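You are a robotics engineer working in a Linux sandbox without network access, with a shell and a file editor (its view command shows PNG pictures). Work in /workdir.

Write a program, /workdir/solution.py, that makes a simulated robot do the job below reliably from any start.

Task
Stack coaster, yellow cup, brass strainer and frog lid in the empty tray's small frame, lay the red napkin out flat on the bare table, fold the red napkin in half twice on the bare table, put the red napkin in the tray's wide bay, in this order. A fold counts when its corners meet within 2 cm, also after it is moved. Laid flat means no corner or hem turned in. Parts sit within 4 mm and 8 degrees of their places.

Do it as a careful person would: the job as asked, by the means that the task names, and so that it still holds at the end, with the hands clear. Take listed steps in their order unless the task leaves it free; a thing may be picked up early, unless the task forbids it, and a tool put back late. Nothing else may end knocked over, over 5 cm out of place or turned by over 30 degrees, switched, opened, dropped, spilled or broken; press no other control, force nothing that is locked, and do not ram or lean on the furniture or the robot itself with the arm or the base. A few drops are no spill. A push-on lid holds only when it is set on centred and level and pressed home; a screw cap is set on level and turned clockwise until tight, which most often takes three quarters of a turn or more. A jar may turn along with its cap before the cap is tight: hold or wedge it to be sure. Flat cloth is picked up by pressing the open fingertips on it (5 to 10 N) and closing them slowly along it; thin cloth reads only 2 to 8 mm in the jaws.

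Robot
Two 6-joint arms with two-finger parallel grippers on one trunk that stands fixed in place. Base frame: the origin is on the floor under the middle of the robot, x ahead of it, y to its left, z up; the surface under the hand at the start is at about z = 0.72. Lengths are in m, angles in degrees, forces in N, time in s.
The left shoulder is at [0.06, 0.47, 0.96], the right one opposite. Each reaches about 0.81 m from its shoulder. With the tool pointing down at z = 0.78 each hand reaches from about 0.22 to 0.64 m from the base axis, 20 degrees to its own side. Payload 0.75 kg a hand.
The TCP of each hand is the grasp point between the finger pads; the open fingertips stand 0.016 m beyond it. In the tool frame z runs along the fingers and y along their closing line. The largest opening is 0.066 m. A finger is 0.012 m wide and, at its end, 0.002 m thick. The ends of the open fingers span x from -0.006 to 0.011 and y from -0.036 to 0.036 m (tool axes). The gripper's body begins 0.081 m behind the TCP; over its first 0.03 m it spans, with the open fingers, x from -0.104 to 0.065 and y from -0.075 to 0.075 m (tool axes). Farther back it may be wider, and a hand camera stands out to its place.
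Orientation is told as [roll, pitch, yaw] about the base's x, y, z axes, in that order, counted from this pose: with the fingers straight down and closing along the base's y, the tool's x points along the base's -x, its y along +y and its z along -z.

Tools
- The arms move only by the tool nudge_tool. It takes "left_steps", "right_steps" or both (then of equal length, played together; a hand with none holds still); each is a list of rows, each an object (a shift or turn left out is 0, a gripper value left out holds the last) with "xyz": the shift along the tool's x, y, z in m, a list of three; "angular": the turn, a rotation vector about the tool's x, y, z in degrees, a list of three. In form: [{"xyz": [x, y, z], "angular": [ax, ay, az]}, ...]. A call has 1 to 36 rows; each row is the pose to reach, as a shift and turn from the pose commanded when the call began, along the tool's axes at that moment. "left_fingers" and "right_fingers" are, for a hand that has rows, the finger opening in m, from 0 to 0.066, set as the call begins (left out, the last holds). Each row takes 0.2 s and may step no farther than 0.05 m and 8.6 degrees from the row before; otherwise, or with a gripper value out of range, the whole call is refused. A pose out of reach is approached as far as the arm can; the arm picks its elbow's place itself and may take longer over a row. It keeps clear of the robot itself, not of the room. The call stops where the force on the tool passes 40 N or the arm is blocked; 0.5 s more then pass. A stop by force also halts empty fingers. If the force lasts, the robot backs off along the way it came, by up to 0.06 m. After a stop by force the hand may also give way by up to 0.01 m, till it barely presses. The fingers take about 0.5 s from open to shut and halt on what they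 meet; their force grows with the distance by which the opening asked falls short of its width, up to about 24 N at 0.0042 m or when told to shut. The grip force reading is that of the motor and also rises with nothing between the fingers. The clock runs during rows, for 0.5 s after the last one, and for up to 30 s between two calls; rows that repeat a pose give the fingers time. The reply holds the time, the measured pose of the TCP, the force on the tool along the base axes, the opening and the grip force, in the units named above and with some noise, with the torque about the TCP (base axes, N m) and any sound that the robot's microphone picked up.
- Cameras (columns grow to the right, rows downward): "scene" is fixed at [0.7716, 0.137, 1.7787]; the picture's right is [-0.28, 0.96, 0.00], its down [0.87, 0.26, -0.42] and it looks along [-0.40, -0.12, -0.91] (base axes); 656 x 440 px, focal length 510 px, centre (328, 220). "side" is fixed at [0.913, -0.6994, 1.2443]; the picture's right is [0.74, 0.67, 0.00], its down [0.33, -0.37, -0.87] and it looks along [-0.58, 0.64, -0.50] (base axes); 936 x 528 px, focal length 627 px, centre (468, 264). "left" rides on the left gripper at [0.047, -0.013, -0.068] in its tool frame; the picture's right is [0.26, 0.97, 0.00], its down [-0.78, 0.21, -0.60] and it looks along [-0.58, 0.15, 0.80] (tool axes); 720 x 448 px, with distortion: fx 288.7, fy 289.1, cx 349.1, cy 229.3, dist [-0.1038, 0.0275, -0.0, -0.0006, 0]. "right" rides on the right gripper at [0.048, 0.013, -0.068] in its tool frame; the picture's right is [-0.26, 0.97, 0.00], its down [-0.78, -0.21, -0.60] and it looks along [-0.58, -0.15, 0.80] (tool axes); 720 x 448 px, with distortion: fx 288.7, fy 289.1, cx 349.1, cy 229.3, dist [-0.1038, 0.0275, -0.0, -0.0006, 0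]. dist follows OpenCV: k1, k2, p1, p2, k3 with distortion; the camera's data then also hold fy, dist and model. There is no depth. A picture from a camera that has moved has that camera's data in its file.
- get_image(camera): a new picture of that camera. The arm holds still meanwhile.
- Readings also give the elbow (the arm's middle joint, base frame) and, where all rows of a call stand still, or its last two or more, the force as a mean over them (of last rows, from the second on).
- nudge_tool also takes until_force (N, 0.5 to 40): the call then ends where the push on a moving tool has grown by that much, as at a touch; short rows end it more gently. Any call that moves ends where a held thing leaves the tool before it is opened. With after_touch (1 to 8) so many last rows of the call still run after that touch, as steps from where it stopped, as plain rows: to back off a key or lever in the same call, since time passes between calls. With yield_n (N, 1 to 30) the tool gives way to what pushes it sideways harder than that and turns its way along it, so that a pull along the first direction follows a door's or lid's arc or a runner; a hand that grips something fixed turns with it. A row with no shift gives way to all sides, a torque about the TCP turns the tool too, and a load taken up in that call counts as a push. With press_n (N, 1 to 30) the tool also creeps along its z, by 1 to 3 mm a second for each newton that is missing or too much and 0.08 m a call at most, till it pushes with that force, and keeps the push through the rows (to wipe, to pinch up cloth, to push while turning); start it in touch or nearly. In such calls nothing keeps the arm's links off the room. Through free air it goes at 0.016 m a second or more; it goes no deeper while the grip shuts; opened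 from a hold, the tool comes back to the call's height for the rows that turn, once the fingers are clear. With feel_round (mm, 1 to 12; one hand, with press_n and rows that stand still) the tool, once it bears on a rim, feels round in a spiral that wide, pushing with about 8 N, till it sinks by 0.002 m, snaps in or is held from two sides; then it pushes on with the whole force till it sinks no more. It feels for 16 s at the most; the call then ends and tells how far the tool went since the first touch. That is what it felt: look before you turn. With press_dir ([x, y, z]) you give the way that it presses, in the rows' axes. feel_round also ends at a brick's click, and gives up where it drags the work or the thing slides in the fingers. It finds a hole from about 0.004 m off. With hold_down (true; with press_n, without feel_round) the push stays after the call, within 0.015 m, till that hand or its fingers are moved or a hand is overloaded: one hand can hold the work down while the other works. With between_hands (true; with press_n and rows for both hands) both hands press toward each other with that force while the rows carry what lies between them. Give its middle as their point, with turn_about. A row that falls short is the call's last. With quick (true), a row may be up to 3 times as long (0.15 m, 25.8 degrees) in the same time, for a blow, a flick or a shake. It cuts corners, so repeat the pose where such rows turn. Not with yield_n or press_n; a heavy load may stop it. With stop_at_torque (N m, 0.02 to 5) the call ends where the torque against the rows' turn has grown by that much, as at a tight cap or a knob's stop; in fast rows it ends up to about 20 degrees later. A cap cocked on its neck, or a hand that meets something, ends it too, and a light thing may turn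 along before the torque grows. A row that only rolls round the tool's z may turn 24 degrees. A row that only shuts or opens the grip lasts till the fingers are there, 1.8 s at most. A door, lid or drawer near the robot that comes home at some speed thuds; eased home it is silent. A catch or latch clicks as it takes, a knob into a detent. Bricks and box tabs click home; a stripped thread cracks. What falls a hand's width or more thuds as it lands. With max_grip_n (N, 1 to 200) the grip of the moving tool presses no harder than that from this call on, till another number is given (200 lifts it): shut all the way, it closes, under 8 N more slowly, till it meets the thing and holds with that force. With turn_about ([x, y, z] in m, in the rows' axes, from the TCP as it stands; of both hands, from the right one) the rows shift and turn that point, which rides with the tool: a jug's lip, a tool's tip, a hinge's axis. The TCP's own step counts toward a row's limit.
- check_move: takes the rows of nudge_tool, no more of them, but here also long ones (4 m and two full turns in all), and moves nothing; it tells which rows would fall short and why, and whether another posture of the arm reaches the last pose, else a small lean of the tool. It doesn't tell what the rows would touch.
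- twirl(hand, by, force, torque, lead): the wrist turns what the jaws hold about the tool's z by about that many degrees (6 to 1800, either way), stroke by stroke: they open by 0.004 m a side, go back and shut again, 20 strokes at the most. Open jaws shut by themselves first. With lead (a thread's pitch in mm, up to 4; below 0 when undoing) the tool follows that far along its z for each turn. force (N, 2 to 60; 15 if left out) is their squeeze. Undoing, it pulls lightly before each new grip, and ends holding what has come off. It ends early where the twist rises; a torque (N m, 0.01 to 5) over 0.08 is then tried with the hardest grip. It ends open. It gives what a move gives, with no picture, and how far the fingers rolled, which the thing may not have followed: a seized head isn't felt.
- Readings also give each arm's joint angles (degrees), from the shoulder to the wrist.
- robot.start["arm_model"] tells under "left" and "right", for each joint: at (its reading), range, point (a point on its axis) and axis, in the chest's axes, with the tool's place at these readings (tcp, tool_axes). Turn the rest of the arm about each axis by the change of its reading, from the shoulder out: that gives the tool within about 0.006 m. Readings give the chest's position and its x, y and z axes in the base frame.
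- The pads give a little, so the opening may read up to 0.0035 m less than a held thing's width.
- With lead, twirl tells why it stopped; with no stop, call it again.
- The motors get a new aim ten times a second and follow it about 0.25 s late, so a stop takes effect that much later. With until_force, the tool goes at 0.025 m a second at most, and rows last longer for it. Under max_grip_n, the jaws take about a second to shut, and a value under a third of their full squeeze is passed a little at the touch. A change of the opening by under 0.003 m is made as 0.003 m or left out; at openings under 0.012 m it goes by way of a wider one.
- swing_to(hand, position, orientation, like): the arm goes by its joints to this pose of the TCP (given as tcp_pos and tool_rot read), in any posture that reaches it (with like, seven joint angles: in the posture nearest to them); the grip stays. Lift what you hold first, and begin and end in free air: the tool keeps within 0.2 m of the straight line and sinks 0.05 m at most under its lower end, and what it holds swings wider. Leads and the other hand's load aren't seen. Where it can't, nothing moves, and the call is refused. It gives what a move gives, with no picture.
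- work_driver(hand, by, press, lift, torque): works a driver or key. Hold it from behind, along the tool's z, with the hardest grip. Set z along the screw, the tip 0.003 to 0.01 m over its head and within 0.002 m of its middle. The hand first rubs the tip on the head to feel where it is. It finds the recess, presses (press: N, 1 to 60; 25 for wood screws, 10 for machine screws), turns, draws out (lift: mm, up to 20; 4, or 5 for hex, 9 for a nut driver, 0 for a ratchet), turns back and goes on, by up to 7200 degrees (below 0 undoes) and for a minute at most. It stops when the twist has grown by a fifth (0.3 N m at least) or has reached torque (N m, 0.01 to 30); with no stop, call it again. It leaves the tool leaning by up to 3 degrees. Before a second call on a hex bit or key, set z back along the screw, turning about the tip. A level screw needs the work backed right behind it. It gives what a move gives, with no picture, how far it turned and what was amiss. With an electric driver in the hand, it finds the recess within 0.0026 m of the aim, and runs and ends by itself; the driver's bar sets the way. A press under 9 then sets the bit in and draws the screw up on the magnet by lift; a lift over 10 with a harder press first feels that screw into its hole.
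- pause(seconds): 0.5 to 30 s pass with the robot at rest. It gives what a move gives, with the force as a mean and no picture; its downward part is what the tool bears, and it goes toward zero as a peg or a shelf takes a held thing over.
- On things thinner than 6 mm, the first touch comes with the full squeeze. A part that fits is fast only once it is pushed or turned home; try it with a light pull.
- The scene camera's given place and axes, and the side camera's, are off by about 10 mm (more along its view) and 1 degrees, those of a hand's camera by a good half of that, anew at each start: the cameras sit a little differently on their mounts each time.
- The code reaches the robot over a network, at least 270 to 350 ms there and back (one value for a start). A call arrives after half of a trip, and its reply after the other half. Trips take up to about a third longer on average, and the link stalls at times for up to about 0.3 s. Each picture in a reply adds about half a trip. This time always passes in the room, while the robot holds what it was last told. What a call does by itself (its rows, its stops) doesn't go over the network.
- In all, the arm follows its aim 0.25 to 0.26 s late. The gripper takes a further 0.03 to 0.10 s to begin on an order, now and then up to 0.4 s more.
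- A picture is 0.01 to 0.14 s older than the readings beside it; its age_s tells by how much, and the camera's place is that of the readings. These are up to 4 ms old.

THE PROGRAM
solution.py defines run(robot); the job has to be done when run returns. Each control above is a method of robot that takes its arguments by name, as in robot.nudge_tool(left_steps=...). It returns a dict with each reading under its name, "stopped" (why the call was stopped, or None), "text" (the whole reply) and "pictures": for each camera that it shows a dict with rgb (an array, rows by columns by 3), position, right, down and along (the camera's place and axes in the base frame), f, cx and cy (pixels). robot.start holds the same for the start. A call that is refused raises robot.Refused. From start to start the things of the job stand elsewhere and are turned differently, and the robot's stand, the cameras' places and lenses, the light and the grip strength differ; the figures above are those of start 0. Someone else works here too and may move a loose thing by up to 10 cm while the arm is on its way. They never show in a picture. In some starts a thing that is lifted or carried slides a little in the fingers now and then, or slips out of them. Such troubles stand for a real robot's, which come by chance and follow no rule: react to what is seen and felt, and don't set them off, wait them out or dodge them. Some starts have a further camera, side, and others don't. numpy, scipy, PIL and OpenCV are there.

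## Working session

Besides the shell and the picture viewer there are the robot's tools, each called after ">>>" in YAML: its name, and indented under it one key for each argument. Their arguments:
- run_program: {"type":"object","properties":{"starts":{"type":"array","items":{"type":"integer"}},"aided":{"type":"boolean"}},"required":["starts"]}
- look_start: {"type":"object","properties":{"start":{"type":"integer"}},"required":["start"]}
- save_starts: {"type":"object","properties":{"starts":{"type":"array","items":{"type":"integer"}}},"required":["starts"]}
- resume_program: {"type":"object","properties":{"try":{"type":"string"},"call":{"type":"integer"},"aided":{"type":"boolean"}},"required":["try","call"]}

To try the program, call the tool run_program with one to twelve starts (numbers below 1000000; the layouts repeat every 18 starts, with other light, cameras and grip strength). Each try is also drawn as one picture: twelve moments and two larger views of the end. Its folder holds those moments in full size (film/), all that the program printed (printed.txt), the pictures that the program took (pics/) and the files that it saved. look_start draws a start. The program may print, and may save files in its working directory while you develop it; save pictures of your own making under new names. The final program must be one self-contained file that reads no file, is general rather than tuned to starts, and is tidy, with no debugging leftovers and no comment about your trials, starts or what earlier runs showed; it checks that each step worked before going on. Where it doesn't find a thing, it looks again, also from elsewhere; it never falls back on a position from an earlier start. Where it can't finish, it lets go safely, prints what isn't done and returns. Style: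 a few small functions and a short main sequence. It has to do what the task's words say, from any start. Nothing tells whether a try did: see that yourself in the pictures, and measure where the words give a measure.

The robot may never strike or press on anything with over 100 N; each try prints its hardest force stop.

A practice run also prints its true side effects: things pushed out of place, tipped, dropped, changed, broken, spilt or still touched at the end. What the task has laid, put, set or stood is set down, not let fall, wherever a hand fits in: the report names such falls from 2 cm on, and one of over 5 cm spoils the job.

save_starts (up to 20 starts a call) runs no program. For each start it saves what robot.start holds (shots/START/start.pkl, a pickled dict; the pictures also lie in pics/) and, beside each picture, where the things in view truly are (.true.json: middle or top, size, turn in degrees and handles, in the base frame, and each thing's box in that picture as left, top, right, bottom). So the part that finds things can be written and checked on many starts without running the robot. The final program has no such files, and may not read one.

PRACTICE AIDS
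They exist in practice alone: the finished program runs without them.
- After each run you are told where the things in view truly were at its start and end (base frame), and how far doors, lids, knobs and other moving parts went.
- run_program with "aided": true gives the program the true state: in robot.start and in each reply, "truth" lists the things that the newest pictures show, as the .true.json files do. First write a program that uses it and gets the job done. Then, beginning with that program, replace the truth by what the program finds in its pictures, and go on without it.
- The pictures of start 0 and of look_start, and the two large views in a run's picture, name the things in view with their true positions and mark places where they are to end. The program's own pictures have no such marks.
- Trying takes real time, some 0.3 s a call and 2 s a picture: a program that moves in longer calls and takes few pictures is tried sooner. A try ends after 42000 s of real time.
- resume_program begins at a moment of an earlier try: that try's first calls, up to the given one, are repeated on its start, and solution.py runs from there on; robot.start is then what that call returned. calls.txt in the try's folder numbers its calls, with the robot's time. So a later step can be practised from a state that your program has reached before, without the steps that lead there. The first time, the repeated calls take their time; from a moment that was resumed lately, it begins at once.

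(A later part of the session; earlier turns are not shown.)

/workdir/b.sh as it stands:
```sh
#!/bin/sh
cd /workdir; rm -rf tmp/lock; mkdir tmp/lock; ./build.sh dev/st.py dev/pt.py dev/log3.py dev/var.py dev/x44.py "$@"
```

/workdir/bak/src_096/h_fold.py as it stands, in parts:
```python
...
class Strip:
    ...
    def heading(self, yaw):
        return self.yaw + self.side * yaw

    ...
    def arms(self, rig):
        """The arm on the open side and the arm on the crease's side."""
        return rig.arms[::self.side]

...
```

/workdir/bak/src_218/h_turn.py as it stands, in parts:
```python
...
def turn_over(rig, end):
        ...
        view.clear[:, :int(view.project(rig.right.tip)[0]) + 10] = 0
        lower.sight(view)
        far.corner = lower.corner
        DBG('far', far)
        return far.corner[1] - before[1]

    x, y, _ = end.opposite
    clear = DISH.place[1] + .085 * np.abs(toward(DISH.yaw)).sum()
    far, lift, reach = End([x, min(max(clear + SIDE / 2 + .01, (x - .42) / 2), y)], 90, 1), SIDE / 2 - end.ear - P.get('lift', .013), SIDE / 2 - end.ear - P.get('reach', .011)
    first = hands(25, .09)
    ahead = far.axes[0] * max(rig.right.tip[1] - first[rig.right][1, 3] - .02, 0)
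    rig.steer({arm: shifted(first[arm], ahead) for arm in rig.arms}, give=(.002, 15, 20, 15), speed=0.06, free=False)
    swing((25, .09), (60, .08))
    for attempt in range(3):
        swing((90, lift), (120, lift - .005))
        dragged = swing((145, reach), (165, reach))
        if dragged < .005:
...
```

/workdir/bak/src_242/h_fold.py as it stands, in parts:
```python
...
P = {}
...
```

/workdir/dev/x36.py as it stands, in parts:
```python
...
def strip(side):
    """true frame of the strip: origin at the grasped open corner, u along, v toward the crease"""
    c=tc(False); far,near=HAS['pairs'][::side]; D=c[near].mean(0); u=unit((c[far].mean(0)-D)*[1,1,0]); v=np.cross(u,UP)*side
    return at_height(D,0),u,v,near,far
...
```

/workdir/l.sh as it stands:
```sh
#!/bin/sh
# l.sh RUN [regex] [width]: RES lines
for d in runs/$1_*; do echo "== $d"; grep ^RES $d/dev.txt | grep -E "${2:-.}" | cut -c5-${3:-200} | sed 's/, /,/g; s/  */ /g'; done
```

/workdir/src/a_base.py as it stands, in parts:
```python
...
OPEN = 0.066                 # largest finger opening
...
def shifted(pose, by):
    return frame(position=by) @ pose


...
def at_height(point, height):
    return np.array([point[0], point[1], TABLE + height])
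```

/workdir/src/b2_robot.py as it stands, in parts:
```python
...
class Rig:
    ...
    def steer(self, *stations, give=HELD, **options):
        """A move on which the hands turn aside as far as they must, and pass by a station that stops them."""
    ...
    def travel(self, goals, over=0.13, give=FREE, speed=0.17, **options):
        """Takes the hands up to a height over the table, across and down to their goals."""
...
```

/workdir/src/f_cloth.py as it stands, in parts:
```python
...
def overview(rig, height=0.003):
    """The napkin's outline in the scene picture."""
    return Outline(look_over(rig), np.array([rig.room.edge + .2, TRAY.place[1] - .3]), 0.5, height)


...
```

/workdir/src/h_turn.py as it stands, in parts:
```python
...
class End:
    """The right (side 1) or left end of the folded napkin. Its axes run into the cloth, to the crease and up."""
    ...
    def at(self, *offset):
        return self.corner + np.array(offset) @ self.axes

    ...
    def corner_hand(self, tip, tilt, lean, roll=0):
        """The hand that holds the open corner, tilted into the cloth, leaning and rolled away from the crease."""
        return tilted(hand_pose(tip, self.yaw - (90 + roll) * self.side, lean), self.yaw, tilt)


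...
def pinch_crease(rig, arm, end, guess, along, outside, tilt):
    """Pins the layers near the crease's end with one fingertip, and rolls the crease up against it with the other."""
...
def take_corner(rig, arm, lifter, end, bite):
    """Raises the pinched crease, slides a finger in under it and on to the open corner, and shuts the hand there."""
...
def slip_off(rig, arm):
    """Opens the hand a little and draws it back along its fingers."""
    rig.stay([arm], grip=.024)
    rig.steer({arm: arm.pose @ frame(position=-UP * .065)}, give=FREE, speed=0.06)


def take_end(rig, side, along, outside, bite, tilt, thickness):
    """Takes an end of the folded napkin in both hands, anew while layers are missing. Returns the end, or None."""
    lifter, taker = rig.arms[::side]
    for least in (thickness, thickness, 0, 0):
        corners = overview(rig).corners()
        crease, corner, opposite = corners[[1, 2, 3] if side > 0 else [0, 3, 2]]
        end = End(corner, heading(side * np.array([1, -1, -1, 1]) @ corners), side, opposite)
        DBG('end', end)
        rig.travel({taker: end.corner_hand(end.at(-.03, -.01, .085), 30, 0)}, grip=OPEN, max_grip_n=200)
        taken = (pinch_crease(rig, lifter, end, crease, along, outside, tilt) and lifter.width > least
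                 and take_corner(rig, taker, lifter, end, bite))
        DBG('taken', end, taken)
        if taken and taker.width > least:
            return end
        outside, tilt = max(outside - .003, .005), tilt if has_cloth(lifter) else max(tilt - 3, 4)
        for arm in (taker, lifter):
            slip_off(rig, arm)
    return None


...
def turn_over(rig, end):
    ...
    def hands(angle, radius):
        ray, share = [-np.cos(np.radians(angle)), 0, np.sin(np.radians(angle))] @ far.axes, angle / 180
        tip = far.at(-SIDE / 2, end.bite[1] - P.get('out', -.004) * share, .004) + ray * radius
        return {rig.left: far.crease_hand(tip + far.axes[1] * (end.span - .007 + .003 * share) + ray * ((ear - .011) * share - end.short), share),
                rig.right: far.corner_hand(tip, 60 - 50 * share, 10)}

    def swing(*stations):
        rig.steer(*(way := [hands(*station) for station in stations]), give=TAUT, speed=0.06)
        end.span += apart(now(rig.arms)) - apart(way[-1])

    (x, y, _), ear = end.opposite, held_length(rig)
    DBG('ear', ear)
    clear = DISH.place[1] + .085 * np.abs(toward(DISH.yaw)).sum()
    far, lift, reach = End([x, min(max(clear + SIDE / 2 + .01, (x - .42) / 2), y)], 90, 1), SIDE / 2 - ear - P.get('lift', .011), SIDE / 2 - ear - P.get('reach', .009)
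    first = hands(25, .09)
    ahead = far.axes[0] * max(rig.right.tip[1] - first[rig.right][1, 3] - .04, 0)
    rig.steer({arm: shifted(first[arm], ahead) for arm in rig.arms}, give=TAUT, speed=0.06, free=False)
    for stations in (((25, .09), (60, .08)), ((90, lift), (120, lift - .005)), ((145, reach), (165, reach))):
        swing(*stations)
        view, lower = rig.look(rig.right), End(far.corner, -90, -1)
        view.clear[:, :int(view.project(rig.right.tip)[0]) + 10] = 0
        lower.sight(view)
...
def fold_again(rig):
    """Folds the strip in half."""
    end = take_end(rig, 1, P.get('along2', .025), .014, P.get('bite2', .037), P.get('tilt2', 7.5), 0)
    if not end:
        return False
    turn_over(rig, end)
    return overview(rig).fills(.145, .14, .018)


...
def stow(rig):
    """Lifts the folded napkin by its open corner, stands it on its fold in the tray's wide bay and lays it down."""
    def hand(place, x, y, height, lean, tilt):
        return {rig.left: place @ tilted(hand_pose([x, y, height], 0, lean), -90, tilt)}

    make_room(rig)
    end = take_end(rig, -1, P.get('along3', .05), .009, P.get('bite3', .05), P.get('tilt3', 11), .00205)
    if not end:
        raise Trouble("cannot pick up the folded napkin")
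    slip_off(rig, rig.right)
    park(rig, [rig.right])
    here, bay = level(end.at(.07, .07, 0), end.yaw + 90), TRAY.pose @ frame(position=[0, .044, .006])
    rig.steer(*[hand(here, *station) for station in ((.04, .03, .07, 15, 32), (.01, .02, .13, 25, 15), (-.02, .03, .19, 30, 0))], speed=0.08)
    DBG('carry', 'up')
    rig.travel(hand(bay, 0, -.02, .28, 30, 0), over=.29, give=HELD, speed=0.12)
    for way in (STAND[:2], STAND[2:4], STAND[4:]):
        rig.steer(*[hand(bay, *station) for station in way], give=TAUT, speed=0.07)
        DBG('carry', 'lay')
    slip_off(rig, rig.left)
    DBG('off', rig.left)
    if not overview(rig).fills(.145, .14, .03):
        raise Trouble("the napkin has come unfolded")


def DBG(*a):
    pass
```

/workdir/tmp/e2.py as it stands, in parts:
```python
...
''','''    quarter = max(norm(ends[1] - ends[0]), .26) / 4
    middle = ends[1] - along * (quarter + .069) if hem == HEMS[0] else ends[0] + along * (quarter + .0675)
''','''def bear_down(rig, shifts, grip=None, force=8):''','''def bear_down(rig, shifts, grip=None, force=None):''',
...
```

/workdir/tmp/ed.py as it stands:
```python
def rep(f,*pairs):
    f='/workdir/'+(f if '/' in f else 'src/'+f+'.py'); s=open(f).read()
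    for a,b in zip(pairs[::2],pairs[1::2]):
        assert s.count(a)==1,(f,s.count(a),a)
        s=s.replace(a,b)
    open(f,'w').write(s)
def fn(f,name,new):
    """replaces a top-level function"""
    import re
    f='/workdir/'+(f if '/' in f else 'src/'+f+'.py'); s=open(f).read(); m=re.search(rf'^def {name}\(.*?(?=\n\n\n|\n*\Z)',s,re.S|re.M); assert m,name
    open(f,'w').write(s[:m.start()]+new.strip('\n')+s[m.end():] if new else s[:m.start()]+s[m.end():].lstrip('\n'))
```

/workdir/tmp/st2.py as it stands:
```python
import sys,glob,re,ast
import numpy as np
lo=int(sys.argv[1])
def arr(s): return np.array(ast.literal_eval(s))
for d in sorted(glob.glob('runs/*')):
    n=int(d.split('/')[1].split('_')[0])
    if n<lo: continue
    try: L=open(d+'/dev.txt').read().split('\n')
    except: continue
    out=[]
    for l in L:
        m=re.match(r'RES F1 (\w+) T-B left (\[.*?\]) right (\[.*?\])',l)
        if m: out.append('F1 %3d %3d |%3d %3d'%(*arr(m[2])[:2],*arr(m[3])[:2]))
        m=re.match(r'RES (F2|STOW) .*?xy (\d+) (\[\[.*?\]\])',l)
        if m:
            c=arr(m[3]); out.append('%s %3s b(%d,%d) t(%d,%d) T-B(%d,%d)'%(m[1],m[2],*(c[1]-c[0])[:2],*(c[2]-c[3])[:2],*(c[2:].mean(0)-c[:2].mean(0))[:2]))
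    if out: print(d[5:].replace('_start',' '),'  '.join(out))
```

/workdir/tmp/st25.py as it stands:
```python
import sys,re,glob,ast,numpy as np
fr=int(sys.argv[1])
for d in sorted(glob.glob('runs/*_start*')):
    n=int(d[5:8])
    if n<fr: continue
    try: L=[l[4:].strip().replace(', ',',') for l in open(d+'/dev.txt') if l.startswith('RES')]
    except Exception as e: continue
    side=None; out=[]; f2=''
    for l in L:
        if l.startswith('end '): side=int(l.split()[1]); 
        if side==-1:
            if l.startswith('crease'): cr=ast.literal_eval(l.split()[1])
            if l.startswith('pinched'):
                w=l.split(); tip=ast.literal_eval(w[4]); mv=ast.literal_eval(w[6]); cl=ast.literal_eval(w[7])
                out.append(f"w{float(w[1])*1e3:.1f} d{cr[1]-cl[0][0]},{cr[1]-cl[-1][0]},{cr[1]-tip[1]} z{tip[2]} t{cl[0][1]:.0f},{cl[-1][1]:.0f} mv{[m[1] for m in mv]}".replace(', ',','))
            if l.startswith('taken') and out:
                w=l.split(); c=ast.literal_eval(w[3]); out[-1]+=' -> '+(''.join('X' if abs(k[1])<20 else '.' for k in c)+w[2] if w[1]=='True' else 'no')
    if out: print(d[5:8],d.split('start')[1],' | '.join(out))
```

```bash
cd /workdir; cp bak/src_242/h_fold.py bak/src_242/h_turn.py src/; cd tmp; python3 - <<'E'
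from ed import *
fn('h_turn','take_end','''def take_end(rig, side, pinches, bite, thickness):
    """Takes an end of the folded napkin in both hands. Returns the end, or None.

    If only the upper layers come, their crease is pushed back to bare the one below for the next pinch.
    """
    lifter, taker = rig.arms[::side]
    for pinch in pinches:
        corners = overview(rig).corners()
        crease, corner, opposite = corners[[1, 2, 3] if side > 0 else [0, 3, 2]]
        end = End(corner, heading(side * np.array([1, -1, -1, 1]) @ corners), side, opposite)
        DBG('end', end)
        rig.travel({taker: end.corner_hand(end.at(-.03, -.01, .085), 30, 0)}, grip=OPEN, max_grip_n=200)
        taken = pinch_crease(rig, lifter, end, crease, *pinch) and take_corner(rig, taker, lifter, end, bite)
        DBG('taken', end, taken)
        if taken and taker.width > thickness:
            return end
        if taken:
            back = at_height(lifter.tip + end.axes[0] * P.get('bare', .035), .008)
            rig.steer({lifter: shifted(lifter.pose, back - lifter.tip)}, speed=0.05)
        for arm in (taker, lifter):
            slip_off(rig, arm)
    return None
''')
rep('h_turn',"take_end(rig, 1, P.get('along2', .025), .014, P.get('bite2', .037), P.get('tilt2', 7.5), 0)","take_end(rig, 1, [(.025, .014, 7.5), (.025, .011, 4.5), (.03, .008, 4)], P.get('bite2', .037), 0)",
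"take_end(rig, -1, P.get('along3', .05), .009, P.get('bite3', .05), P.get('tilt3', 11), .00205)","take_end(rig, -1, [(.05, .01, 11), (.016, .014, 7), (.014, .012, 5), (.014, .01, 7)], P.get('bite3', .05), .00215)")
E
cd ..; ./b.sh; echo "dict(pics=0)" > dev/q.txt
```

```text
2321 solution.py
```

>>> resume_program:
  try: "242_start379"
  call: 287
  aided: true

```text
start 379: the program ran to its end; ended at 800 s after 131 calls; force stops 0; side effects: none; picture: runs/247_start379/film.png
truly, at the start (base frame, m): wooden coaster middle [0.575, 0.3, 0.728], turned -81.0 degrees; yellow guest cup middle [0.564, 0.192, 0.745], turned -87.0 degrees; brass strainer middle [0.48, 0.098, 0.736], turned -136.0 degrees; frog lid middle [0.374, 0.106, 0.737], turned -177.0 degrees; red napkin middle [0.407, -0.265, 0.738], its own corners [[0.317, -0.209, 0.749], [0.343, -0.345, 0.748], [0.499, -0.321, 0.725], [0.462, -0.175, 0.73]], 31% lying open; bare table top [0.493, 0.04, 0.72], turned -90.0 degrees; tray's wide bay top [0.385, 0.364, 0.726], turned -90.0 degrees; bamboo dish middle [0.41, -0.265, 0.731], turned -77.0 degrees; guest tray middle [0.385, 0.32, 0.728], turned -90.0 degrees
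truly, at the end (base frame, m): wooden coaster middle [0.386, 0.225, 0.734], turned 88.0 degrees; yellow guest cup middle [0.385, 0.225, 0.765], turned -135.0 degrees; brass strainer middle [0.384, 0.224, 0.784], turned -132.0 degrees; frog lid middle [0.384, 0.224, 0.811], turned -133.0 degrees; red napkin middle [0.399, 0.367, 0.73], its own corners [[0.464, 0.452, 0.732], [0.468, 0.435, 0.727], [0.459, 0.428, 0.731], [0.464, 0.424, 0.729]], 28% lying open; bare table top [0.493, 0.04, 0.72], turned -90.0 degrees; tray's wide bay top [0.385, 0.363, 0.726], turned -90.0 degrees; guest tray middle [0.385, 0.319, 0.728], turned -90.0 degrees; bamboo dish middle [0.41, -0.265, 0.731], turned -77.0 degrees
```

```bash
cd /workdir; ./l.sh 247 'end|crease|pinched|taken|Error|Trouble|STOW' 200; python3 tmp/crop.py '247_379' 'crease:0:right:0 crease:1:right:0 crease:2:right:0 taken:1:right:0' 4 '(100,0,620,400)'
```

```text
== runs/247_start379
end -1 [471,28] -84 [[13,-1,1],[-2,-1,2],[3,10,2],[-1,0,3]]
 crease [-5,133]
 pinched 0.0019 hd-264 t24>66 [37,116,8] moved [[3,-5,0],[2,-6,1],[2,-5,0],[1,-3,0]] [(121,-11.3),(122,-11.4),(119,-12.0),(117,-12.5)]
 taken True [0.0016,0.0019] [[-23,50,-9],[-21,58,-24],[-32,7,-21],[-24,-2,-37]] [62,26,99]
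end -1 [468,28] -79 [[12,-2,1],[-4,-1,5],[17,-2,3],[13,6,5]]
 crease [6,133]
 pinched 0.0019 hd-259 t22>80 [15,121,6] moved [[-1,1,0],[-1,1,1],[-4,6,0],[-11,8,-2]] [(125,-7.3),(126,-7.3),(122,-8.1),(120,-8.6)]
 taken True [0.0019,0.0019] [[-24,48,-16],[-21,53,-31],[-26,1,-20],[-11,0,-38]] [59,28,98]
end -1 [460,28] -78 [[12,-3,1],[-4,-1,7],[12,11,2],[8,17,3]]
 crease [6,133]
 pinched 0.0016 hd-257 t21>84 [13,115,6] moved [[0,-2,0],[0,-3,-1],[0,-4,1],[1,-7,0]] [(123,-5.3),(125,-4.9),(119,-6.3),(116,-7.2)]
 taken True [0.0024,0.0016] [[-33,10,-24],[-36,-6,-41],[-31,-4,-23],[-30,-5,-25]] [63,29,95]
STOW 3D 28 xy 28 [[4,0,7],[0,17,12],[0,-11,9],[-5,-7,11]] box [-57,-66] [83,89] (0.28,0.747)
```

View /workdir/tmp/v.png

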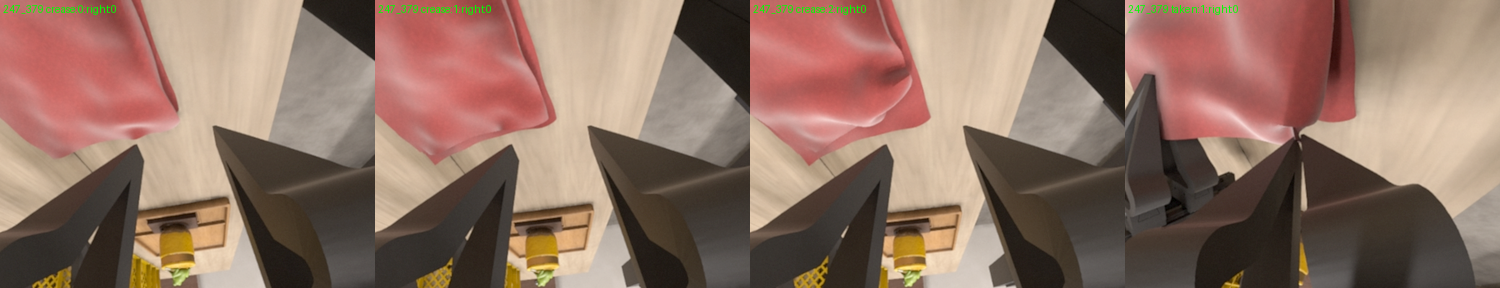

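```bash
cd /workdir; python3 tmp/st2.py 224 > tmp/a.txt; python3 tmp/st25.py 224 > tmp/b.txt; python3 - <<'E'
import re
A={}
for l in open('/workdir/tmp/a.txt'):
    m=re.match(r'(\d+) (\d+) F1 *(-?\d+) +(-?\d+) \| *(-?\d+) +(-?\d+) +F2 +(\d+) b\((.*?)\) t\((.*?)\) T-B\((.*?)\)',l)
    if m: A[m[1],m[2]]=m.groups()[2:]
R=[]
for l in open('/workdir/tmp/b.txt'):
    k=tuple(l.split()[:2])
    if k in A:
        at=[a.split('-> ')[-1].strip()[:4] for a in l.split('|')]
        d=open(f'/workdir/runs/{k[0]}_start{k[1]}/dev.txt').read(); w=re.findall(r'RES pinch \[(.*?)\]',d)[-1]
        R.append((int(A[k][0]),int(A[k][2]),k[1],A[k][4],A[k][5],A[k][7],w,at))
for r in sorted(R): print(*r)
E
```

```text
-17 -1 366 28 -18,22 1,0 1.6, 1.1 ['XXXX']
-14 4 304 33 -13,20 -13,13 1.6, 1.6 ['no', '..XX', '..XX']
-12 -21 280 53 -8,-7 -26,-1 1.7, 2.0 ['...X', '...X', '..XX']
-7 -44 372 70 -8,-22 -31,4 1.0, 1.8 ['...X', '...X', '...X']
-5 23 303 33 -6,31 -8,0 1.1, 1.8 ['..XX']
-4 7 327 108 -24,34 13,-47 1.7, 1.7 ['..XX', '..XX', '..XX']
-2 -19 375 32 -1,5 -1,1 1.6, 1.1 ['..XX', 'no', '..XX']
0 0 379 17 -2,15 -7,4 1.1, 1.6 ['no', 'no', '...X']
2 -1 374 9 1,7 5,2 1.9, 1.7 ['no', 'no', 'XXXX']
2 4 373 15 2,10 6,4 1.5, 1.9 ['XXXX']
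2 9 285 11 3,6 -2,2 1.8, 1.8 ['..XX']
2 12 292 53 2,53 -3,5 1.6, 1.6 ['XXXX']
3 -14 293 14 1,0 0,-11 1.8, 1.6 ['no', '..XX', '..XX']
3 -8 368 31 7,-2 6,1 1.6, 1.6 ['no', 'no', 'XXXX']
3 2 357 20 1,8 -6,10 1.6, 1.6 ['..XX', '..XX']
3 9 281 14 5,8 -1,6 1.8, 1.8 ['XXXX']
4 2 289 17 8,13 8,-9 1.8, 1.8 ['no', 'XXXX']
4 2 371 39 8,5 16,30 1.6, 1.6 ['no', 'no', '..XX']
4 7 302 21 7,10 -5,12 1.9, 1.5 ['XXXX']
4 8 286 15 3,15 -3,2 1.7, 1.7 ['XXXX']
4 8 321 20 4,10 -5,11 1.6, 1.9 ['XXXX']
5 0 351 17 7,8 11,-6 1.8, 1.8 ['XXXX']
5 2 335 18 5,9 7,-9 1.8, 1.8 ['.XXX']
5 5 282 15 5,3 -8,-3 1.9, 1.9 ['no', 'no', 'no']
5 6 299 35 -3,15 7,26 1.6, 1.6 ['..XX', '...X', 'no', '..XX']
5 6 376 14 5,5 -2,10 1.9, 1.9 ['XXXX']
5 7 349 15 5,11 7,4 1.8, 1.6 ['XXXX']
5 9 276 72 4,9 6,-64 1.7, 1.7 ['XX.X']
5 9 320 13 5,9 2,7 1.8, 1.8 ['XXXX']
5 11 360 11 4,9 -6,1 1.9, 1.9 ['..XX', '..XX', '..XX']
5 14 358 27 4,19 9,-8 1.7, 1.7 ['no', '..XX', '...X']
6 -6 287 17 5,10 11,-3 1.8, 1.8 ['XX..']
6 5 323 16 5,12 1,6 1.6, 1.6 ['XXXX']
6 5 328 18 5,15 13,-3 1.7, 1.7 ['.XXX', '.XXX']
6 6 378 17 6,9 -7,11 1.7, 1.7 ['XXXX']
6 7 311 20 4,8 -2,14 1.7, 2.0 ['XXXX']
6 7 361 34 3,10 -14,10 1.7, 1.7 ['XXXX']
6 9 326 18 2,14 15,0 2.0, 1.8 ['XXXX']
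6 10 380 24 9,10 17,3 1.8, 1.8 ['no', 'XXXX']
7 1 381 21 5,11 4,13 1.7, 1.7 ['XXXX']
7 3 287 16 6,11 -2,-1 1.8, 1.8 ['XXXX']
7 3 324 19 6,7 8,8 1.8, 2.1 ['XXXX']
7 4 283 13 7,8 5,1 1.7, 1.7 ['no', 'XXXX']
7 4 382 25 5,13 -1,13 1.9, 1.6 ['XXXX']
7 6 289 13 8,6 2,5 1.8, 1.8 ['XXXX']
7 7 291 25 9,1 9,-4 1.7, 2.0 ['no', 'XX.X']
7 8 363 25 7,10 9,16 1.7, 1.7 ['XXXX']
8 4 316 91 6,5 -21,-83 2.0, 1.8 ['..XX', 'XXXX']
8 5 306 23 6,10 -2,18 1.5, 1.5 ['XXXX']
8 5 319 13 7,8 0,8 1.4, 1.8 ['XXXX']
8 6 296 19 6,7 10,9 1.8, 1.8 ['XXXX']
8 6 318 20 6,9 0,-7 1.9, 1.9 ['XXXX']
8 7 248 15 9,7 3,-7 1.7, 1.7 ['XXXX']
9 2 309 85 13,5 1,-81 1.2, 1.8 ['XX..', 'XX..']
9 7 292 10 8,5 2,3 2.2, 1.9 ['XXXX']
9 8 278 19 10,4 -6,12 1.9, 1.5 ['XXXX']
9 9 307 17 7,10 10,1 2.0, 1.7 ['XXXX']
9 10 359 13 8,10 0,-5 1.7, 1.7 ['XXXX']
9 17 383 15 7,14 1,7 2.0, 1.8 ['XXXX']
10 -3 367 24 8,10 16,5 1.7, 1.7 ['no', 'no', '..XX']
10 4 369 21 10,6 12,-1 1.9, 1.8 ['no', 'XXXX']
10 6 288 15 10,8 -6,10 1.9, 1.8 ['XXXX']
10 9 332 18 8,7 7,5 1.8, 1.8 ['XXXX']
10 9 377 16 10,7 -2,10 1.7, 1.7 ['XXXX']
10 10 279 23 8,8 16,-12 1.6, 1.6 ['XXXX']
10 11 352 12 8,4 -6,-1 1.7, 1.9 ['XXXX']
11 -16 354 38 16,-7 8,-13 1.6, 1.8 ['XXXX']
11 0 370 25 8,8 7,13 1.8, 1.8 ['no', '..XX', '..XX']
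11 4 353 33 15,18 25,-4 1.7, 1.4 ['...X', '..XX', '..XX']
11 7 362 12 9,9 2,0 1.7, 1.7 ['XXXX']
11 7 365 19 9,11 3,12 1.9, 1.9 ['XXXX']
11 13 261 81 0,32 4,-54 1.7, 1.7 ['no', 'no', '...X']
12 11 384 18 16,7 1,11 1.9, 1.9 ['XXXX']
13 -5 284 38 13,8 5,-32 1.7, 1.4 ['XXXX']
13 8 296 72 11,34 -1,-10 1.8, 1.8 ['XXXX']
14 5 350 19 11,10 -1,12 1.3, 1.6 ['XXXX']
14 13 290 16 15,7 4,4 1.7, 1.7 ['no', 'XXXX']
15 -1 294 25 18,7 10,6 1.7, 1.7 ['..XX', '..XX', '..XX']
18 -15 334 24 18,1 10,-6 1.6, 1.6 ['XXXX']
20 5 331 45 21,19 27,9 1.8, 1.8 ['XXXX']
21 9 315 95 12,0 -23,-72 1.7, 1.7 ['..X.', '..X.', '..X.']
29 1 312 34 28,4 10,0 2.2, 1.9 ['XXXX']
107 1 290 107 94,3 46,-14 2.6, 1.7 ['..X.']
```

```bash
cd /workdir; python3 - <<'E'
import re,glob,ast
for l in open('tmp/a.txt'):
    k=l.split()[:2]
    if k[0] not in('241','242'): continue
    d=open(f'runs/{k[0]}_start{k[1]}/dev.txt').read().replace(', ',',')
    ear=re.findall(r'RES  ear (.*)',d); t=re.findall(r'RES  taken True \S+ (\S+) (\S+)',d.split('RES  ear')[0])
    far=re.findall(r'RES  far \S+ c (\S+) tips (\S+)',d); off=re.findall(r'RES  off \S+ (\S+)',d)
    print(l.strip()[4:].replace('   ',' ').replace('  ',' ')); print('      ',*ear,*t[-1],'far',far[-1][0],far[-1][1])
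E
```

```text
361 F1 6 9 | 7 12 F2 34 b(3,10) t(-21,21) T-B(-14,10) STOW 21 b(-1,10) t(2,6) T-B(-18,4)
       [46] [[-15,5,-53],[-18,0,-30]] [42,24,104] far [[-5,8,1],[4,3,7],[-55,35,68],[-58,16,45]] [[-17,120,17],[-53,27,13]]
362 F1 11 8 | 7 14 F2 12 b(9,9) t(8,-4) T-B(2,0) STOW 17 b(2,10) t(2,4) T-B(-2,-10)
       [40] [[-28,5,-25],[-17,-1,-41]] [42,22,95] far [[-5,8,3],[4,-2,7],[-58,14,51],[-66,21,58]] [[-17,101,17],[-49,24,19]]
363 F1 7 12 | 8 10 F2 25 b(7,10) t(-3,-2) T-B(9,16) STOW 14 b(-5,14) t(3,3) T-B(7,4)
       [39] [[-21,2,-42],[-21,-3,-48]] [41,25,95] far [[-9,11,6],[-2,4,15],[-56,18,60],[-64,13,63]] [[-17,104,17],[-48,24,15]]
365 F1 11 12 | 7 10 F2 19 b(9,11) t(0,1) T-B(3,12) STOW 14 b(-2,14) t(6,4) T-B(0,-1)
       [41] [[-24,4,-31],[-25,-5,-35]] [40,24,95] far [[-3,14,4],[5,2,7],[-54,15,52],[-61,13,52]] [[-16,102,17],[-52,24,14]]
366 F1 -17 20 | -1 22 F2 28 b(-18,22) t(-11,2) T-B(1,0) STOW 37 b(-22,24) t(-13,-4) T-B(-18,0)
       [38] [[-21,8,-13],[-32,-3,-24]] [41,22,95] far [[-5,-1,5],[17,17,4],[-45,7,34],[-54,8,47]] [[-18,100,20],[-48,22,13]]
367 F1 10 9 | -3 16 F2 24 b(8,10) t(-4,-2) T-B(16,5) STOW 185 b(-17,13) t(11,-8) T-B(10,174)
       [41] [[-24,8,-38],[-26,-4,-47]] [42,23,98] far [[-10,14,6],[0,7,13],[-53,12,58],[-58,6,62]] [[-16,113,16],[-49,24,13]]
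368 F1 3 -1 | -8 2 F2 31 b(7,-2) t(-26,17) T-B(6,1) STOW 38 b(2,-3) t(-21,32) T-B(7,-8)
       [46] [[-13,7,-51],[-24,-14,-41]] [45,23,98] far [[1,11,6],[-4,5,15],[-59,36,62],[-71,5,58]] [[-15,108,16],[-55,23,15]]
369 F1 10 5 | 4 16 F2 21 b(10,6) t(-7,8) T-B(12,-1) STOW 21 b(1,7) t(-1,9) T-B(5,-13)
       [40] [[-25,8,-35],[-25,-2,-40]] [43,20,107] far [[-4,13,3],[1,4,13],[-49,3,56],[-56,5,61]] [[-39,111,15],[-48,21,16]]
370 F1 11 6 | 0 14 F2 25 b(8,8) t(-21,9) T-B(7,13) STOW 169 b(-65,-7) t(-13,8) T-B(17,156)
       [45] [[-24,9,-40],[-25,-12,-45]] [44,24,98] far [[2,10,1],[10,1,6],[-59,21,61],[-63,6,63]] [[-20,108,16],[-56,25,13]]
371 F1 4 8 | 2 12 F2 39 b(8,5) t(-11,8) T-B(16,30) STOW 124 b(-23,29) t(8,33) T-B(17,93)
       [29] [[-25,-9,-23],[-26,-18,-8]] [36,20,95] far [[4,8,1],[9,0,1],[-60,0,38],[-59,-3,14]] [[-14,72,17],[-38,22,17]]
373 F1 2 11 | 4 7 F2 15 b(2,10) t(-12,9) T-B(6,4) STOW 8 b(8,-1) t(-1,5) T-B(-1,-5)
       [35] [[-27,3,-29],[-26,-8,-28]] [41,22,101] far [[-8,2,1],[2,0,6],[-52,6,52],[-65,0,47]] [[-17,105,18],[-44,19,18]]
374 F1 2 6 | -1 5 F2 9 b(1,7) t(-3,-2) T-B(5,2) STOW 16 b(0,7) t(2,5) T-B(-14,-1)
       [31] [[-27,7,-25],[-24,-7,-33]] [43,21,101] far [[-3,4,1],[4,3,7],[-42,6,48],[-48,4,53]] [[-22,112,16],[-41,23,15]]
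375 F1 -2 4 |-19 16 F2 32 b(-1,5) t(-32,4) T-B(-1,1) STOW 192 b(-31,-16) t(-17,-8) T-B(1,179)
       [34] [[-5,3,-17],[-25,-2,-36]] [44,24,99] far [[-4,10,9],[0,11,16],[-43,24,39],[-49,10,60]] [[-19,111,15],[-41,26,21]]
376 F1 5 8 | 6 8 F2 14 b(5,5) t(-6,0) T-B(-2,10) STOW 15 b(-2,9) t(4,4) T-B(2,8)
       [42] [[-29,5,-41],[-30,-2,-45]] [41,24,103] far [[-4,7,1],[3,3,7],[-55,24,61],[-58,16,65]] [[-22,120,16],[-51,26,17]]
377 F1 10 7 | 9 16 F2 16 b(10,7) t(-11,4) T-B(-2,10) STOW 13 b(-3,12) t(4,6) T-B(-7,4)
       [31] [[-29,1,-27],[-29,-8,-31]] [39,25,95] far [[-3,6,1],[4,-4,6],[-44,15,49],[-51,4,50]] [[-23,111,16],[-40,27,16]]
378 F1 6 12 | 6 9 F2 17 b(6,9) t(-7,1) T-B(-7,11) STOW 18 b(-4,12) t(-2,7) T-B(-10,3)
       [44] [[-26,4,-38],[-27,-6,-44]] [40,24,104] far [[-4,2,1],[5,-4,5],[-56,21,57],[-61,16,62]] [[-21,122,15],[-53,28,12]]
379 F1 0 14 | 0 21 F2 17 b(-2,15) t(-9,-8) T-B(-7,4) STOW 252 b(-13,-161) t(-46,-93) T-B(-28,125)
       [40] [[-19,4,-28],[-21,-2,-45]] [42,23,95] far [[-12,3,2],[2,4,7],[-53,20,46],[-62,16,58]] [[-22,110,14],[-50,26,12]]
380 F1 6 13 | 10 15 F2 24 b(9,10) t(1,4) T-B(17,3) STOW 22 b(0,10) t(1,6) T-B(16,-8)
       [31] [[-31,9,-23],[-32,-7,-24]] [40,23,95] far [[-8,8,1],[3,1,7],[-49,4,49],[-53,-2,46]] [[-24,94,19],[-42,25,18]]
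381 F1 7 10 | 1 12 F2 21 b(5,11) t(-10,1) T-B(4,13) STOW 12 b(6,4) t(2,3) T-B(0,8)
       [42] [[-22,4,-39],[-25,-6,-44]] [41,23,99] far [[-9,15,6],[-1,7,13],[-55,21,58],[-62,11,60]] [[-23,117,17],[-51,26,14]]
382 F1 7 13 | 4 11 F2 25 b(5,13) t(-4,10) T-B(-1,13) STOW 15 b(-3,15) t(2,11) T-B(0,3)
       [33] [[-19,6,-32],[-19,-4,-35]] [36,21,104] far [[-5,6,1],[8,1,5],[-43,10,58],[-51,8,59]] [[-21,115,16],[-41,22,20]]
383 F1 9 14 | 17 17 F2 15 b(7,14) t(5,-2) T-B(1,7) STOW 28 b(5,6) t(17,-6) T-B(-17,0)
       [35] [[-24,7,-23],[-17,-1,-37]] [44,25,95] far [[-5,11,1],[8,4,8],[-41,9,45],[-51,21,56]] [[-20,102,16],[-43,28,15]]
384 F1 12 11 | 11 11 F2 18 b(16,7) t(-3,4) T-B(1,11) STOW 15 b(0,13) t(4,6) T-B(-8,5)
       [38] [[-30,4,-29],[-30,-6,-29]] [41,24,100] far [[5,15,1],[12,-1,4],[-42,12,53],[-45,3,52]] [[-18,107,12],[-44,29,14]]
```

```bash
cd /workdir; cat src/g_lay.py; ./l.sh 242 'heap|overview|hem|close|sweep|pulled|straight|spread|release|tow|laid|stroked' 170 | awk '/==/{p=($0~/385/)} p' | head -60
```

```text
# ---------------------------------------------------------------- laying the napkin out

def lane(room, x, half):
    """The lowest and highest y along which a thing of this half width can be drawn over bare table toward x."""
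    free = [y for y in np.arange(DISH.place[1], TRAY.place[1], .005)
            if room.bare([at_height([x + ahead, y], 0) for ahead in np.arange(0, SIDE, .02)], 0.005)]
    if len(free) * .005 < SIDE:
        raise Trouble("there is no room on the table for the napkin")
    half = min(half, (free[-1] - free[0]) / 2)
    return free[0] + half, free[-1] - half


def lay_site(room):
    """Where the middle of the flat napkin's near hem is to lie."""
    x = max(room.edge + .035, .29)
    return at_height([x, np.clip(0, *lane(room, x, SIDE / 2 + .05))], 0)


def take_wad(rig, arm, wad, yaw):
    """Pinches a wad of the heaped napkin lightly, at about this heading."""
    goal = cheapest(rig, arm, [(abs(turn_) + lean, hand_pose(wad, yaw + turn_, lean))
                               for turn_ in range(-70, 71, 10) for lean in range(0, 41, 5)], .06)
    rig.travel({arm: shifted(goal, UP * .07)}, grip=.06, max_grip_n=12)
    if rig.room.top_near(wad, 0) > TABLE and not still_there(DISH, rig.look(arm)):
        return False
    rig.lower({arm: goal}, hover=.035, within=.002)
    rig.press(arm, 6, 3)
    rig.press(arm, 6, 1, grip=0)
    return arm.width > .001


def draw_out(rig, heap, site):
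    """Draws the heap low out of the dish and round a bend, hand after hand, so that two corners trail flat."""
    yaw, y = DISH.yaw + 90, min(TRAY.place[1] - .225, DISH.place[1] + .39)
    wad = at_height(heap + toward(yaw - 10) * .043, .075)
    out = wad + toward(max(yaw, 70)) * .13
    bend = at_height([max(site[0] + .075, out[0] + out[1] + .04 - y), y], .065)
    way = [(wad, yaw), *zip(np.linspace(out, bend - [0, .04, 0], 6), np.linspace(yaw, 88, 6)),
           (bend + [.025, -.01, 0], 70), (bend + [.095, 0, -.015], 50)]
    for arm, about in ((rig.right, 0), (rig.left, -180)):
        part = list(takewhile(lambda station: norm((station[0] - arm.shoulder)[:2]) < .7, way))
        if len(part) < 2 or not take_wad(rig, arm, at_height(part[0][0], .008), part[0][1] + about):
            return
        twist, way = heading(arm.pose[:3, 1]) - 90 - part[0][1], way[len(part) - 1:]
        part.append((at_height(part[-1][0], .015), part[-1][1]))
        rig.steer(*[{arm: hand_pose(tip, yaw + twist, 10)} for tip, yaw in part], speed=0.1, free=False)
        let_go(rig, [arm])
        park(rig)


def lies_open(room, outline):
    """Whether the napkin lies stretched out on the bare table, square to the robot."""
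    corners = outline.corners()
    return (outline.fills(.28, .27, .02) and outline.area > .062 and room.bare(.92 * corners + .08 * outline.middle, 0)
            and abs(heading(corners[2:].sum(0) - corners[:2].sum(0))) < 12)


def dog_ear(outline):
    """Where a turned-up corner of the open napkin belongs, and the way there from its fold; or None."""
    for corner, ways in zip(outline.corners(), outline.ways()):
        place, way = outline.squared(corner, ways, .05), unit(ways.sum(0))
        if place is not None and not outline.tip_near(corner, .012, span=16, widest=113):
            return place, way * ((place - corner) @ way)
    return None


def handy(rig, arm, tip, inward, margin=.012, cost=110):
    """Whether a hand can pinch a corner there."""
    return rig.room.bare([tip], margin) and stance(rig, arm, tip, inward)[0] < cost


def fetch(rig, arm, tip, inward):
    """Draws a corner over the bare table into the reach of the hand that is to pinch it."""
    point, shifts = tip + toward(inward) * .035, [toward(way) * by for way in range(0, 360, 20) for by in np.arange(.04, .21, .02)]
    for shift in sorted(shifts, key=lambda shift: norm(tip + shift - arm.shoulder) + 2 * norm(shift)):
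        if handy(rig, arm, tip + shift, inward, .02, 100):
            bare = [place for place in np.linspace(point, point + toward(inward) * .1, 6) if rig.room.bare([place], .025)]
            return bare and tow(rig, bare[0], shift)


def best_pair(rig, outline, tried, slant):
    """A corner for each hand: best both ends of a straight hem, and not at places that have been tried.

    The hem that trailed out of the dish is the one without twists. slant tells how it was last left.
    """
    def cost(pair):
        chord = pair[1].tip - pair[0].tip
        first, last = (np.argmin(norm(outline.rim - corner.tip)) for corner in pair)
        rim = np.roll(outline.rim, -first, 0)[:(last - first) % len(outline.rim) + 1]
        bulge, askew = np.abs(np.cross(rim - rim[0], unit(chord))).max(), wrap(heading(chord) + 90)
        return (bulge + max(.17 - norm(chord), 0) / 2 + np.interp(askew, [-180, -105, 0, 105, 180], [.3, 0, 0, .005, .3])
                + sum(max(angle - 98, 0) / 600 - .02 * handy(rig, arm, tip, inward) for arm, (tip, inward, angle) in zip(rig.arms, pair))
                + abs(askew - slant) / 700
                + sum(.03 for tips in tried if norm(tips - [corner.tip for corner in pair]).max() < .045))

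    pairs = [pair for pair in permutations(outline.tips(widest=140), 2) if norm(pair[0].tip - pair[1].tip) > .1]
    if not pairs:
        raise Trouble("cannot see two corners of the napkin")
    return min(pairs, key=cost)


def straighten(rig, corner):
    """Pulls the hem straight between the right hand and its other corner, and returns that as it then lies."""
    anchor, arm = corner.tip + [1.3 * max(rig.room.edge + .025 - corner.tip[0], 0), 0, 0], rig.right
    chord = arm.tip - anchor
    if norm(chord) > .23:
        return corner
    way, yaw = heading(chord) + np.clip(wrap(-40 - heading(chord)), -25, 25), heading(arm.pose[:3, 1]) - 90
    rig.steer(lifted(now([arm]), .04), *[
        {arm: hand_pose(at_height(anchor + toward(way) * away, height), yaw + share * wrap(way + 135 - yaw), 10)}
        for away, height, share in ((.205, .1, .6), (.235, .08, 1), (.24, .04, 1))], speed=0.1, free=False)
    corner = Outline(rig.look(), anchor, .18).tip_near(anchor + toward(way - 90) * .04, .1, widest=125)
    DBG('pulled', corner, way)
    return corner


def spread(rig, site, half):
    """Lifts the napkin by the two held corners, twice half apart, and lays it down from its far hem to the site."""
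    def hem(ahead, height, lean=10):
        return {arm: hand_pose(site + [ahead, half * side, height + arm.floor], -45 * side, lean)
                for arm, side in zip(rig.arms, (1, -1))}

    far = min(.345, .675 - site[0])
    rig.steer(lifted(now(rig.arms), .04), speed=0.08)
    rig.steer(hem(.08, .15), hem(.2, .31, 35), hem(far, .30, 55), give=(0.003, 15, 20, 15), free=False)
    rig.steer(hem(far - .005, .245, 55), hem(.205, .21, 35), hem(.125, .16, 20), hem(.055, .08), hem(.012, .025),
              give=(0.002, 15, 20, 15), speed=0.1, free=False)
    rig.steer(hem(.002, .006), speed=0.06, free=False)


def lay_by(rig, pair, site):
    """Lays the napkin out by two corners. False if it did not come to that."""
    DBG('hem', dict(zip(rig.arms, pair)))
    for arm, (tip, inward, _), least in zip(rig.arms, pair, (rig.room.edge + .02, 0)):
        if not handy(rig, arm, np.maximum(tip, [least, -1, 0]), inward):
            fetch(rig, arm, tip, inward)
            return False
    other = pinch_corner(rig, rig.right, pair[1]) and straighten(rig, pair[0])
    if not (other and has_cloth(rig.right) and pinch_corner(rig, rig.left, other)):
        return False
    sharp = max(other.angle, pair[1].angle) < 110
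    spread(rig, site, HOLD if sharp else np.clip(norm(rig.left.tip - rig.right.tip) / 2, .085, HOLD))
    rig.steer({rig.left: shifted(tilted(rig.left.pose, 135, P.get('back', 25)), -UP * .003)}, speed=0.06, free=False)
    DBG('release', rig.left)
    return True


def lay_out(rig):
    """Lays the napkin out flat on the bare table."""
    tried, slant, strokes = [], 0, count()
    for attempt in range(P.get('lay', 14)):
        outline, site = overview(rig), lay_site(rig.room)
        is_open, ear = lies_open(rig.room, outline), dog_ear(outline)
        stroking = is_open and ear and next(strokes) % 3 < 2
        if is_open and not stroking and (not ear or norm(ear[1]) < .02):
            return
        with suppress(Trouble):
            if stroking:
                stroke_out(rig, *ear)
            elif norm((outline.middle - DISH.place)[:2]) < .12:
                slant = 60
                draw_out(rig, overview(rig, .02).middle, site)
            else:
                pair = best_pair(rig, outline, tried, slant)
                tried.append(np.array([corner.tip for corner in pair]))
                slant *= not lay_by(rig, pair, site)
        let_go(rig, rig.arms)
    raise Trouble("the napkin does not lie flat")
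== runs/242_start385
 overview 0.02 [157,160] -37 0.8 [131,142,136,130] (0.31,0.766)
 overview 0.0195 [155,157] -37 0.8 [128,141,132,131] (0.31,0.766)
heap [[114,95,7],[64,-7,3],[242,-82,1],[211,110,1]] (0.37,0.771)
 overview 0.0252 [187,198] -30 0.68 [133,147,194,122] (0.37,0.771)
 hem [(1,5),(2,4)] [[114,93],[64,-9],[242,-84],[211,108]]
 close r (2,[0,-4,2],117,125,90)
 sweep True r 0.007 hd-263 t35>97 [1,1,-3] [[8,2,-7]]
 pulled -40 (1,[-25,25,2],5,108) [171,141] [[129,104],[106,-76],[243,-170],[269,35]]
 straight ([20,-47],37,5,108) [171] 0.0017
 close l (1,[-24,25,2],5,7,123)
 sweep True l 0.0032 hd5 t35>5 [3,-2,0] [[6,-1,3]]
 spread [208. 236. 253. 239.] [352. 307.] [3,17,21,1] (0.7,0.759) 0.121 [0.0035,0.0017]
 release hd-46 t12>142 [22] [8,1,-3] [208. 230. 252. 237.] [351. 301.]
 overview 0.0566 [242,274] 11 0.86 [251,207,264,233] (0.78,0.75)
 hem [(1,25),(2,4)] [[194,166],[-24,103],[-28,-108],[239,-66]]
 tow [295,-71] [20,-35] [[477,178],[275,93],[289,-133],[546,-47]]
 overview 0.0583 [259,266] 15 0.85 [251,214,263,231] (0.81,0.747)
 hem [(1,34),(2,4)] [[185,164],[-17,79],[-3,-147],[254,-61]]
 close r (2,[0,-1,2],55,49,78)
 sweep True r 0.0017 hd55 t10>55 [0,0,-3] [[9,0,-8]]
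 pulled -64 (1,[-19,-30,1],15,99) [208,38] [[172,164],[3,15],[101,-164],[249,-75]]
 straight ([32,-78],-13,15,99) [208] 0.0017
 close l (1,[-19,-20,2],15,4,101)
 sweep True l 0.0026 hd15 t30>15 [1,-7,0] [[12,0,0]]
 spread [150. 212. 268. 246.] [302. 306.] [6,15,20,1] (0.68,0.768) 0.121 [0.0026,0.0017]
 release hd-46 t11>149 [25] [15,2,1] [159. 206. 268. 245.] [307. 303.]
 overview 0.0552 [245,269] 17 0.84 [215,213,265,213] (0.77,0.749)
 hem [(1,40),(2,5)] [[124,164],[-9,110],[-8,-120],[253,-44]]
 close r (2,[-1,0,2],40,49,67)
 sweep True r 0.0017 hd40 t10>40 [1,-3,-3] [[9,1,-4]]
 pulled -65 (1,[-1,-5,-8],-52,104) [230,12] [[126,164],[-23,63],[98,-131],[251,-55]]
 straight ([22,-34],-32,-52,104) [230] 0.0017
 close l (1,[1,-1,-8],-52,-61,102)
 sweep True l 0.0029 hd-52 t15>-52 [5,-1,1] [[26,-6,-9]]
 spread [217. 252. 271. 227.] [345. 335.] [16,17,9,1] (0.74,0.753) 0.121 [0.0032,0.0017]
 release hd-46 t14>140 [12] [28,-5,-11] [215. 245. 270. 226.] [346. 327.]
 overview 0.0566 [253,267] 9 0.84 [230,242,266,223] (0.78,0.749)
 hem [(1,29),(2,5)] [[188,164],[-38,123],[-8,-123],[255,-52]]
 close r (2,[-1,0,2],37,44,60)
 sweep True r 0.0017 hd37 t10>37 [0,-2,-3] [[8,1,-5]]
 straight ([0,0],-61,-61,133) [244] 0.0017
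 close l (1,[40,16,-7],-61,-60,133)
 sweep True l 0.0087 hd-61 t10>-61 [-3,-1,1] [[20,-15,-7]]
 spread [178. 223. 272. 221.] [330. 294.] [15,1,11,1] (0.7,0.753) 0.11806373035447226 [0.0026,0.0014]
 release hd-45 t15>137 [7] [-6,-19,5] [178. 225. 271. 220.] [331. 293.]
```

```bash
cd /workdir; python3 tmp/ov.py 242 '385' '0 1 2 3 4 5' 250
```

```text
(no output)
```

View /workdir/tmp/v.png

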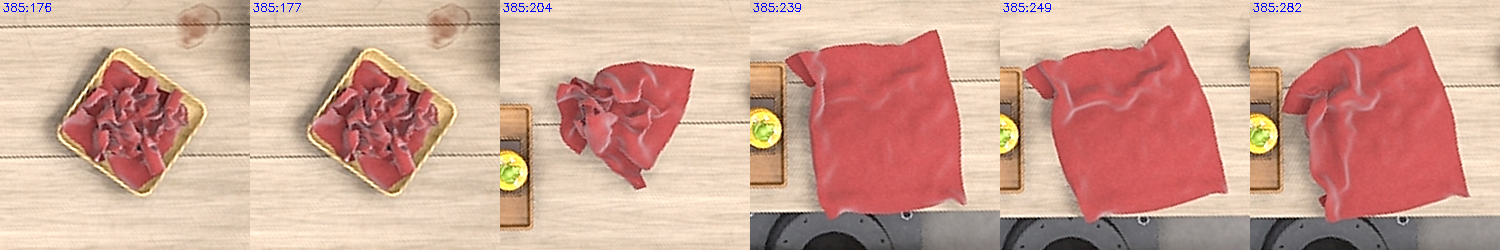

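```bash
cd /workdir; python3 - <<'E'
import glob,re,collections
S={}
for l in open('tmp/a.txt'):
    m=re.search(r'F2 +(\d+).*STOW +(\d+)',l); S[tuple(l.split()[:2])]=m and f'{m[1]}/{m[2]}'
R=collections.defaultdict(list)
for d in sorted(glob.glob('runs/2*_start*')):
    n=int(d[5:8]); s=int(d.split('start')[1])
    if n not in(224,225,226,227,230,235,241,242): continue
    t=open(d+'/dev.txt').read()
    R[s%18].append(f"{len(re.findall('RES  spread',t))}{'' if 'RES laid' in t else 'X'}:{S.get((str(n),str(s)))}")
for k in sorted(R): print(k,*R[k])
E
cd tmp; python3 - <<'E'
from ed import *
rep('h_turn',"    for pinch in pinches:","    for along, outside, tilt in pinches:","crease, *pinch)","crease, along, outside, tilt)","        if taken:\n","        if taken and along < .03:\n",
"[(.05, .01, 11), (.016, .014, 7), (.014, .012, 5), (.014, .01, 7)]","[(.05, .009, 11), (.02, .009, 9), (.014, .012, 5), (.014, .01, 7)]",
"P.get('lift', .011)","P.get('lift', .013)","P.get('reach', .009)","P.get('reach', .011)","P.get('out', -.004)","P.get('out', -.003)")
rep('h_fold',"quarter + .069","quarter + .0698","quarter + .0675","quarter + .066")
E
cd ..; grep -n "'out'" src/h_turn.py; ./b.sh
```

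```text
0 1:15/12 1:23/23 1:19/13 1:11/98 1:17/18
1 1:17/16 1:13/9 1:17/25 1:34/21 1:17/252
2 1:107/131 1:16/15 1:18/25 1:12/17 1:24/22
3 1:25/30 1:85/107 2:108/223 1:25/14 1:21/12
4 1:53/74 1:10/17 1:18/14 0X:None 1:25/15
5 1:14/92 1:20/16 1:19/14 1:15/28
6 1:72/82 1:25/129 1:34/24 1:28/37 1:18/15
7 1:45/33 1:15/16 1:24/185 4X:None
8 1:19/19 1:19/194 1:72/135 1:18/9 1:19/17 1:31/38
9 1:None 1:81/61 1:23/41 0X:None 1:95/128 0X:None 1:17/26 1:21/21
10 1:None 1:53/236 1:91/44 1:24/30 1:12/21 1:25/169
11 1:14/13 1:35/97 0X:None 1:18/20 1:33/101 1:39/124
12 1:15/23 4X:None 1:20/20 0X:None 2:38/46 1:70/289
13 1:13/14 0X:None 1:13/10 1X:None 1:15/8
14 1:38/34 1:15/18 1:21/25 1:13/10 0X:None 1:9/16
15 1:11/236 1:33/172 1:20/13 1:20/151 1:32/192
16 1:15/18 1:33/149 1:None 1:27/303 1:14/15
17 1:17/36 1:16/20 1:16/16 1:13/21 1:16/13
150:        tip = far.at(-SIDE / 2, end.bite[1] - P.get('out', -.003) * share, .004) + ray * radius
2321 solution.py
```

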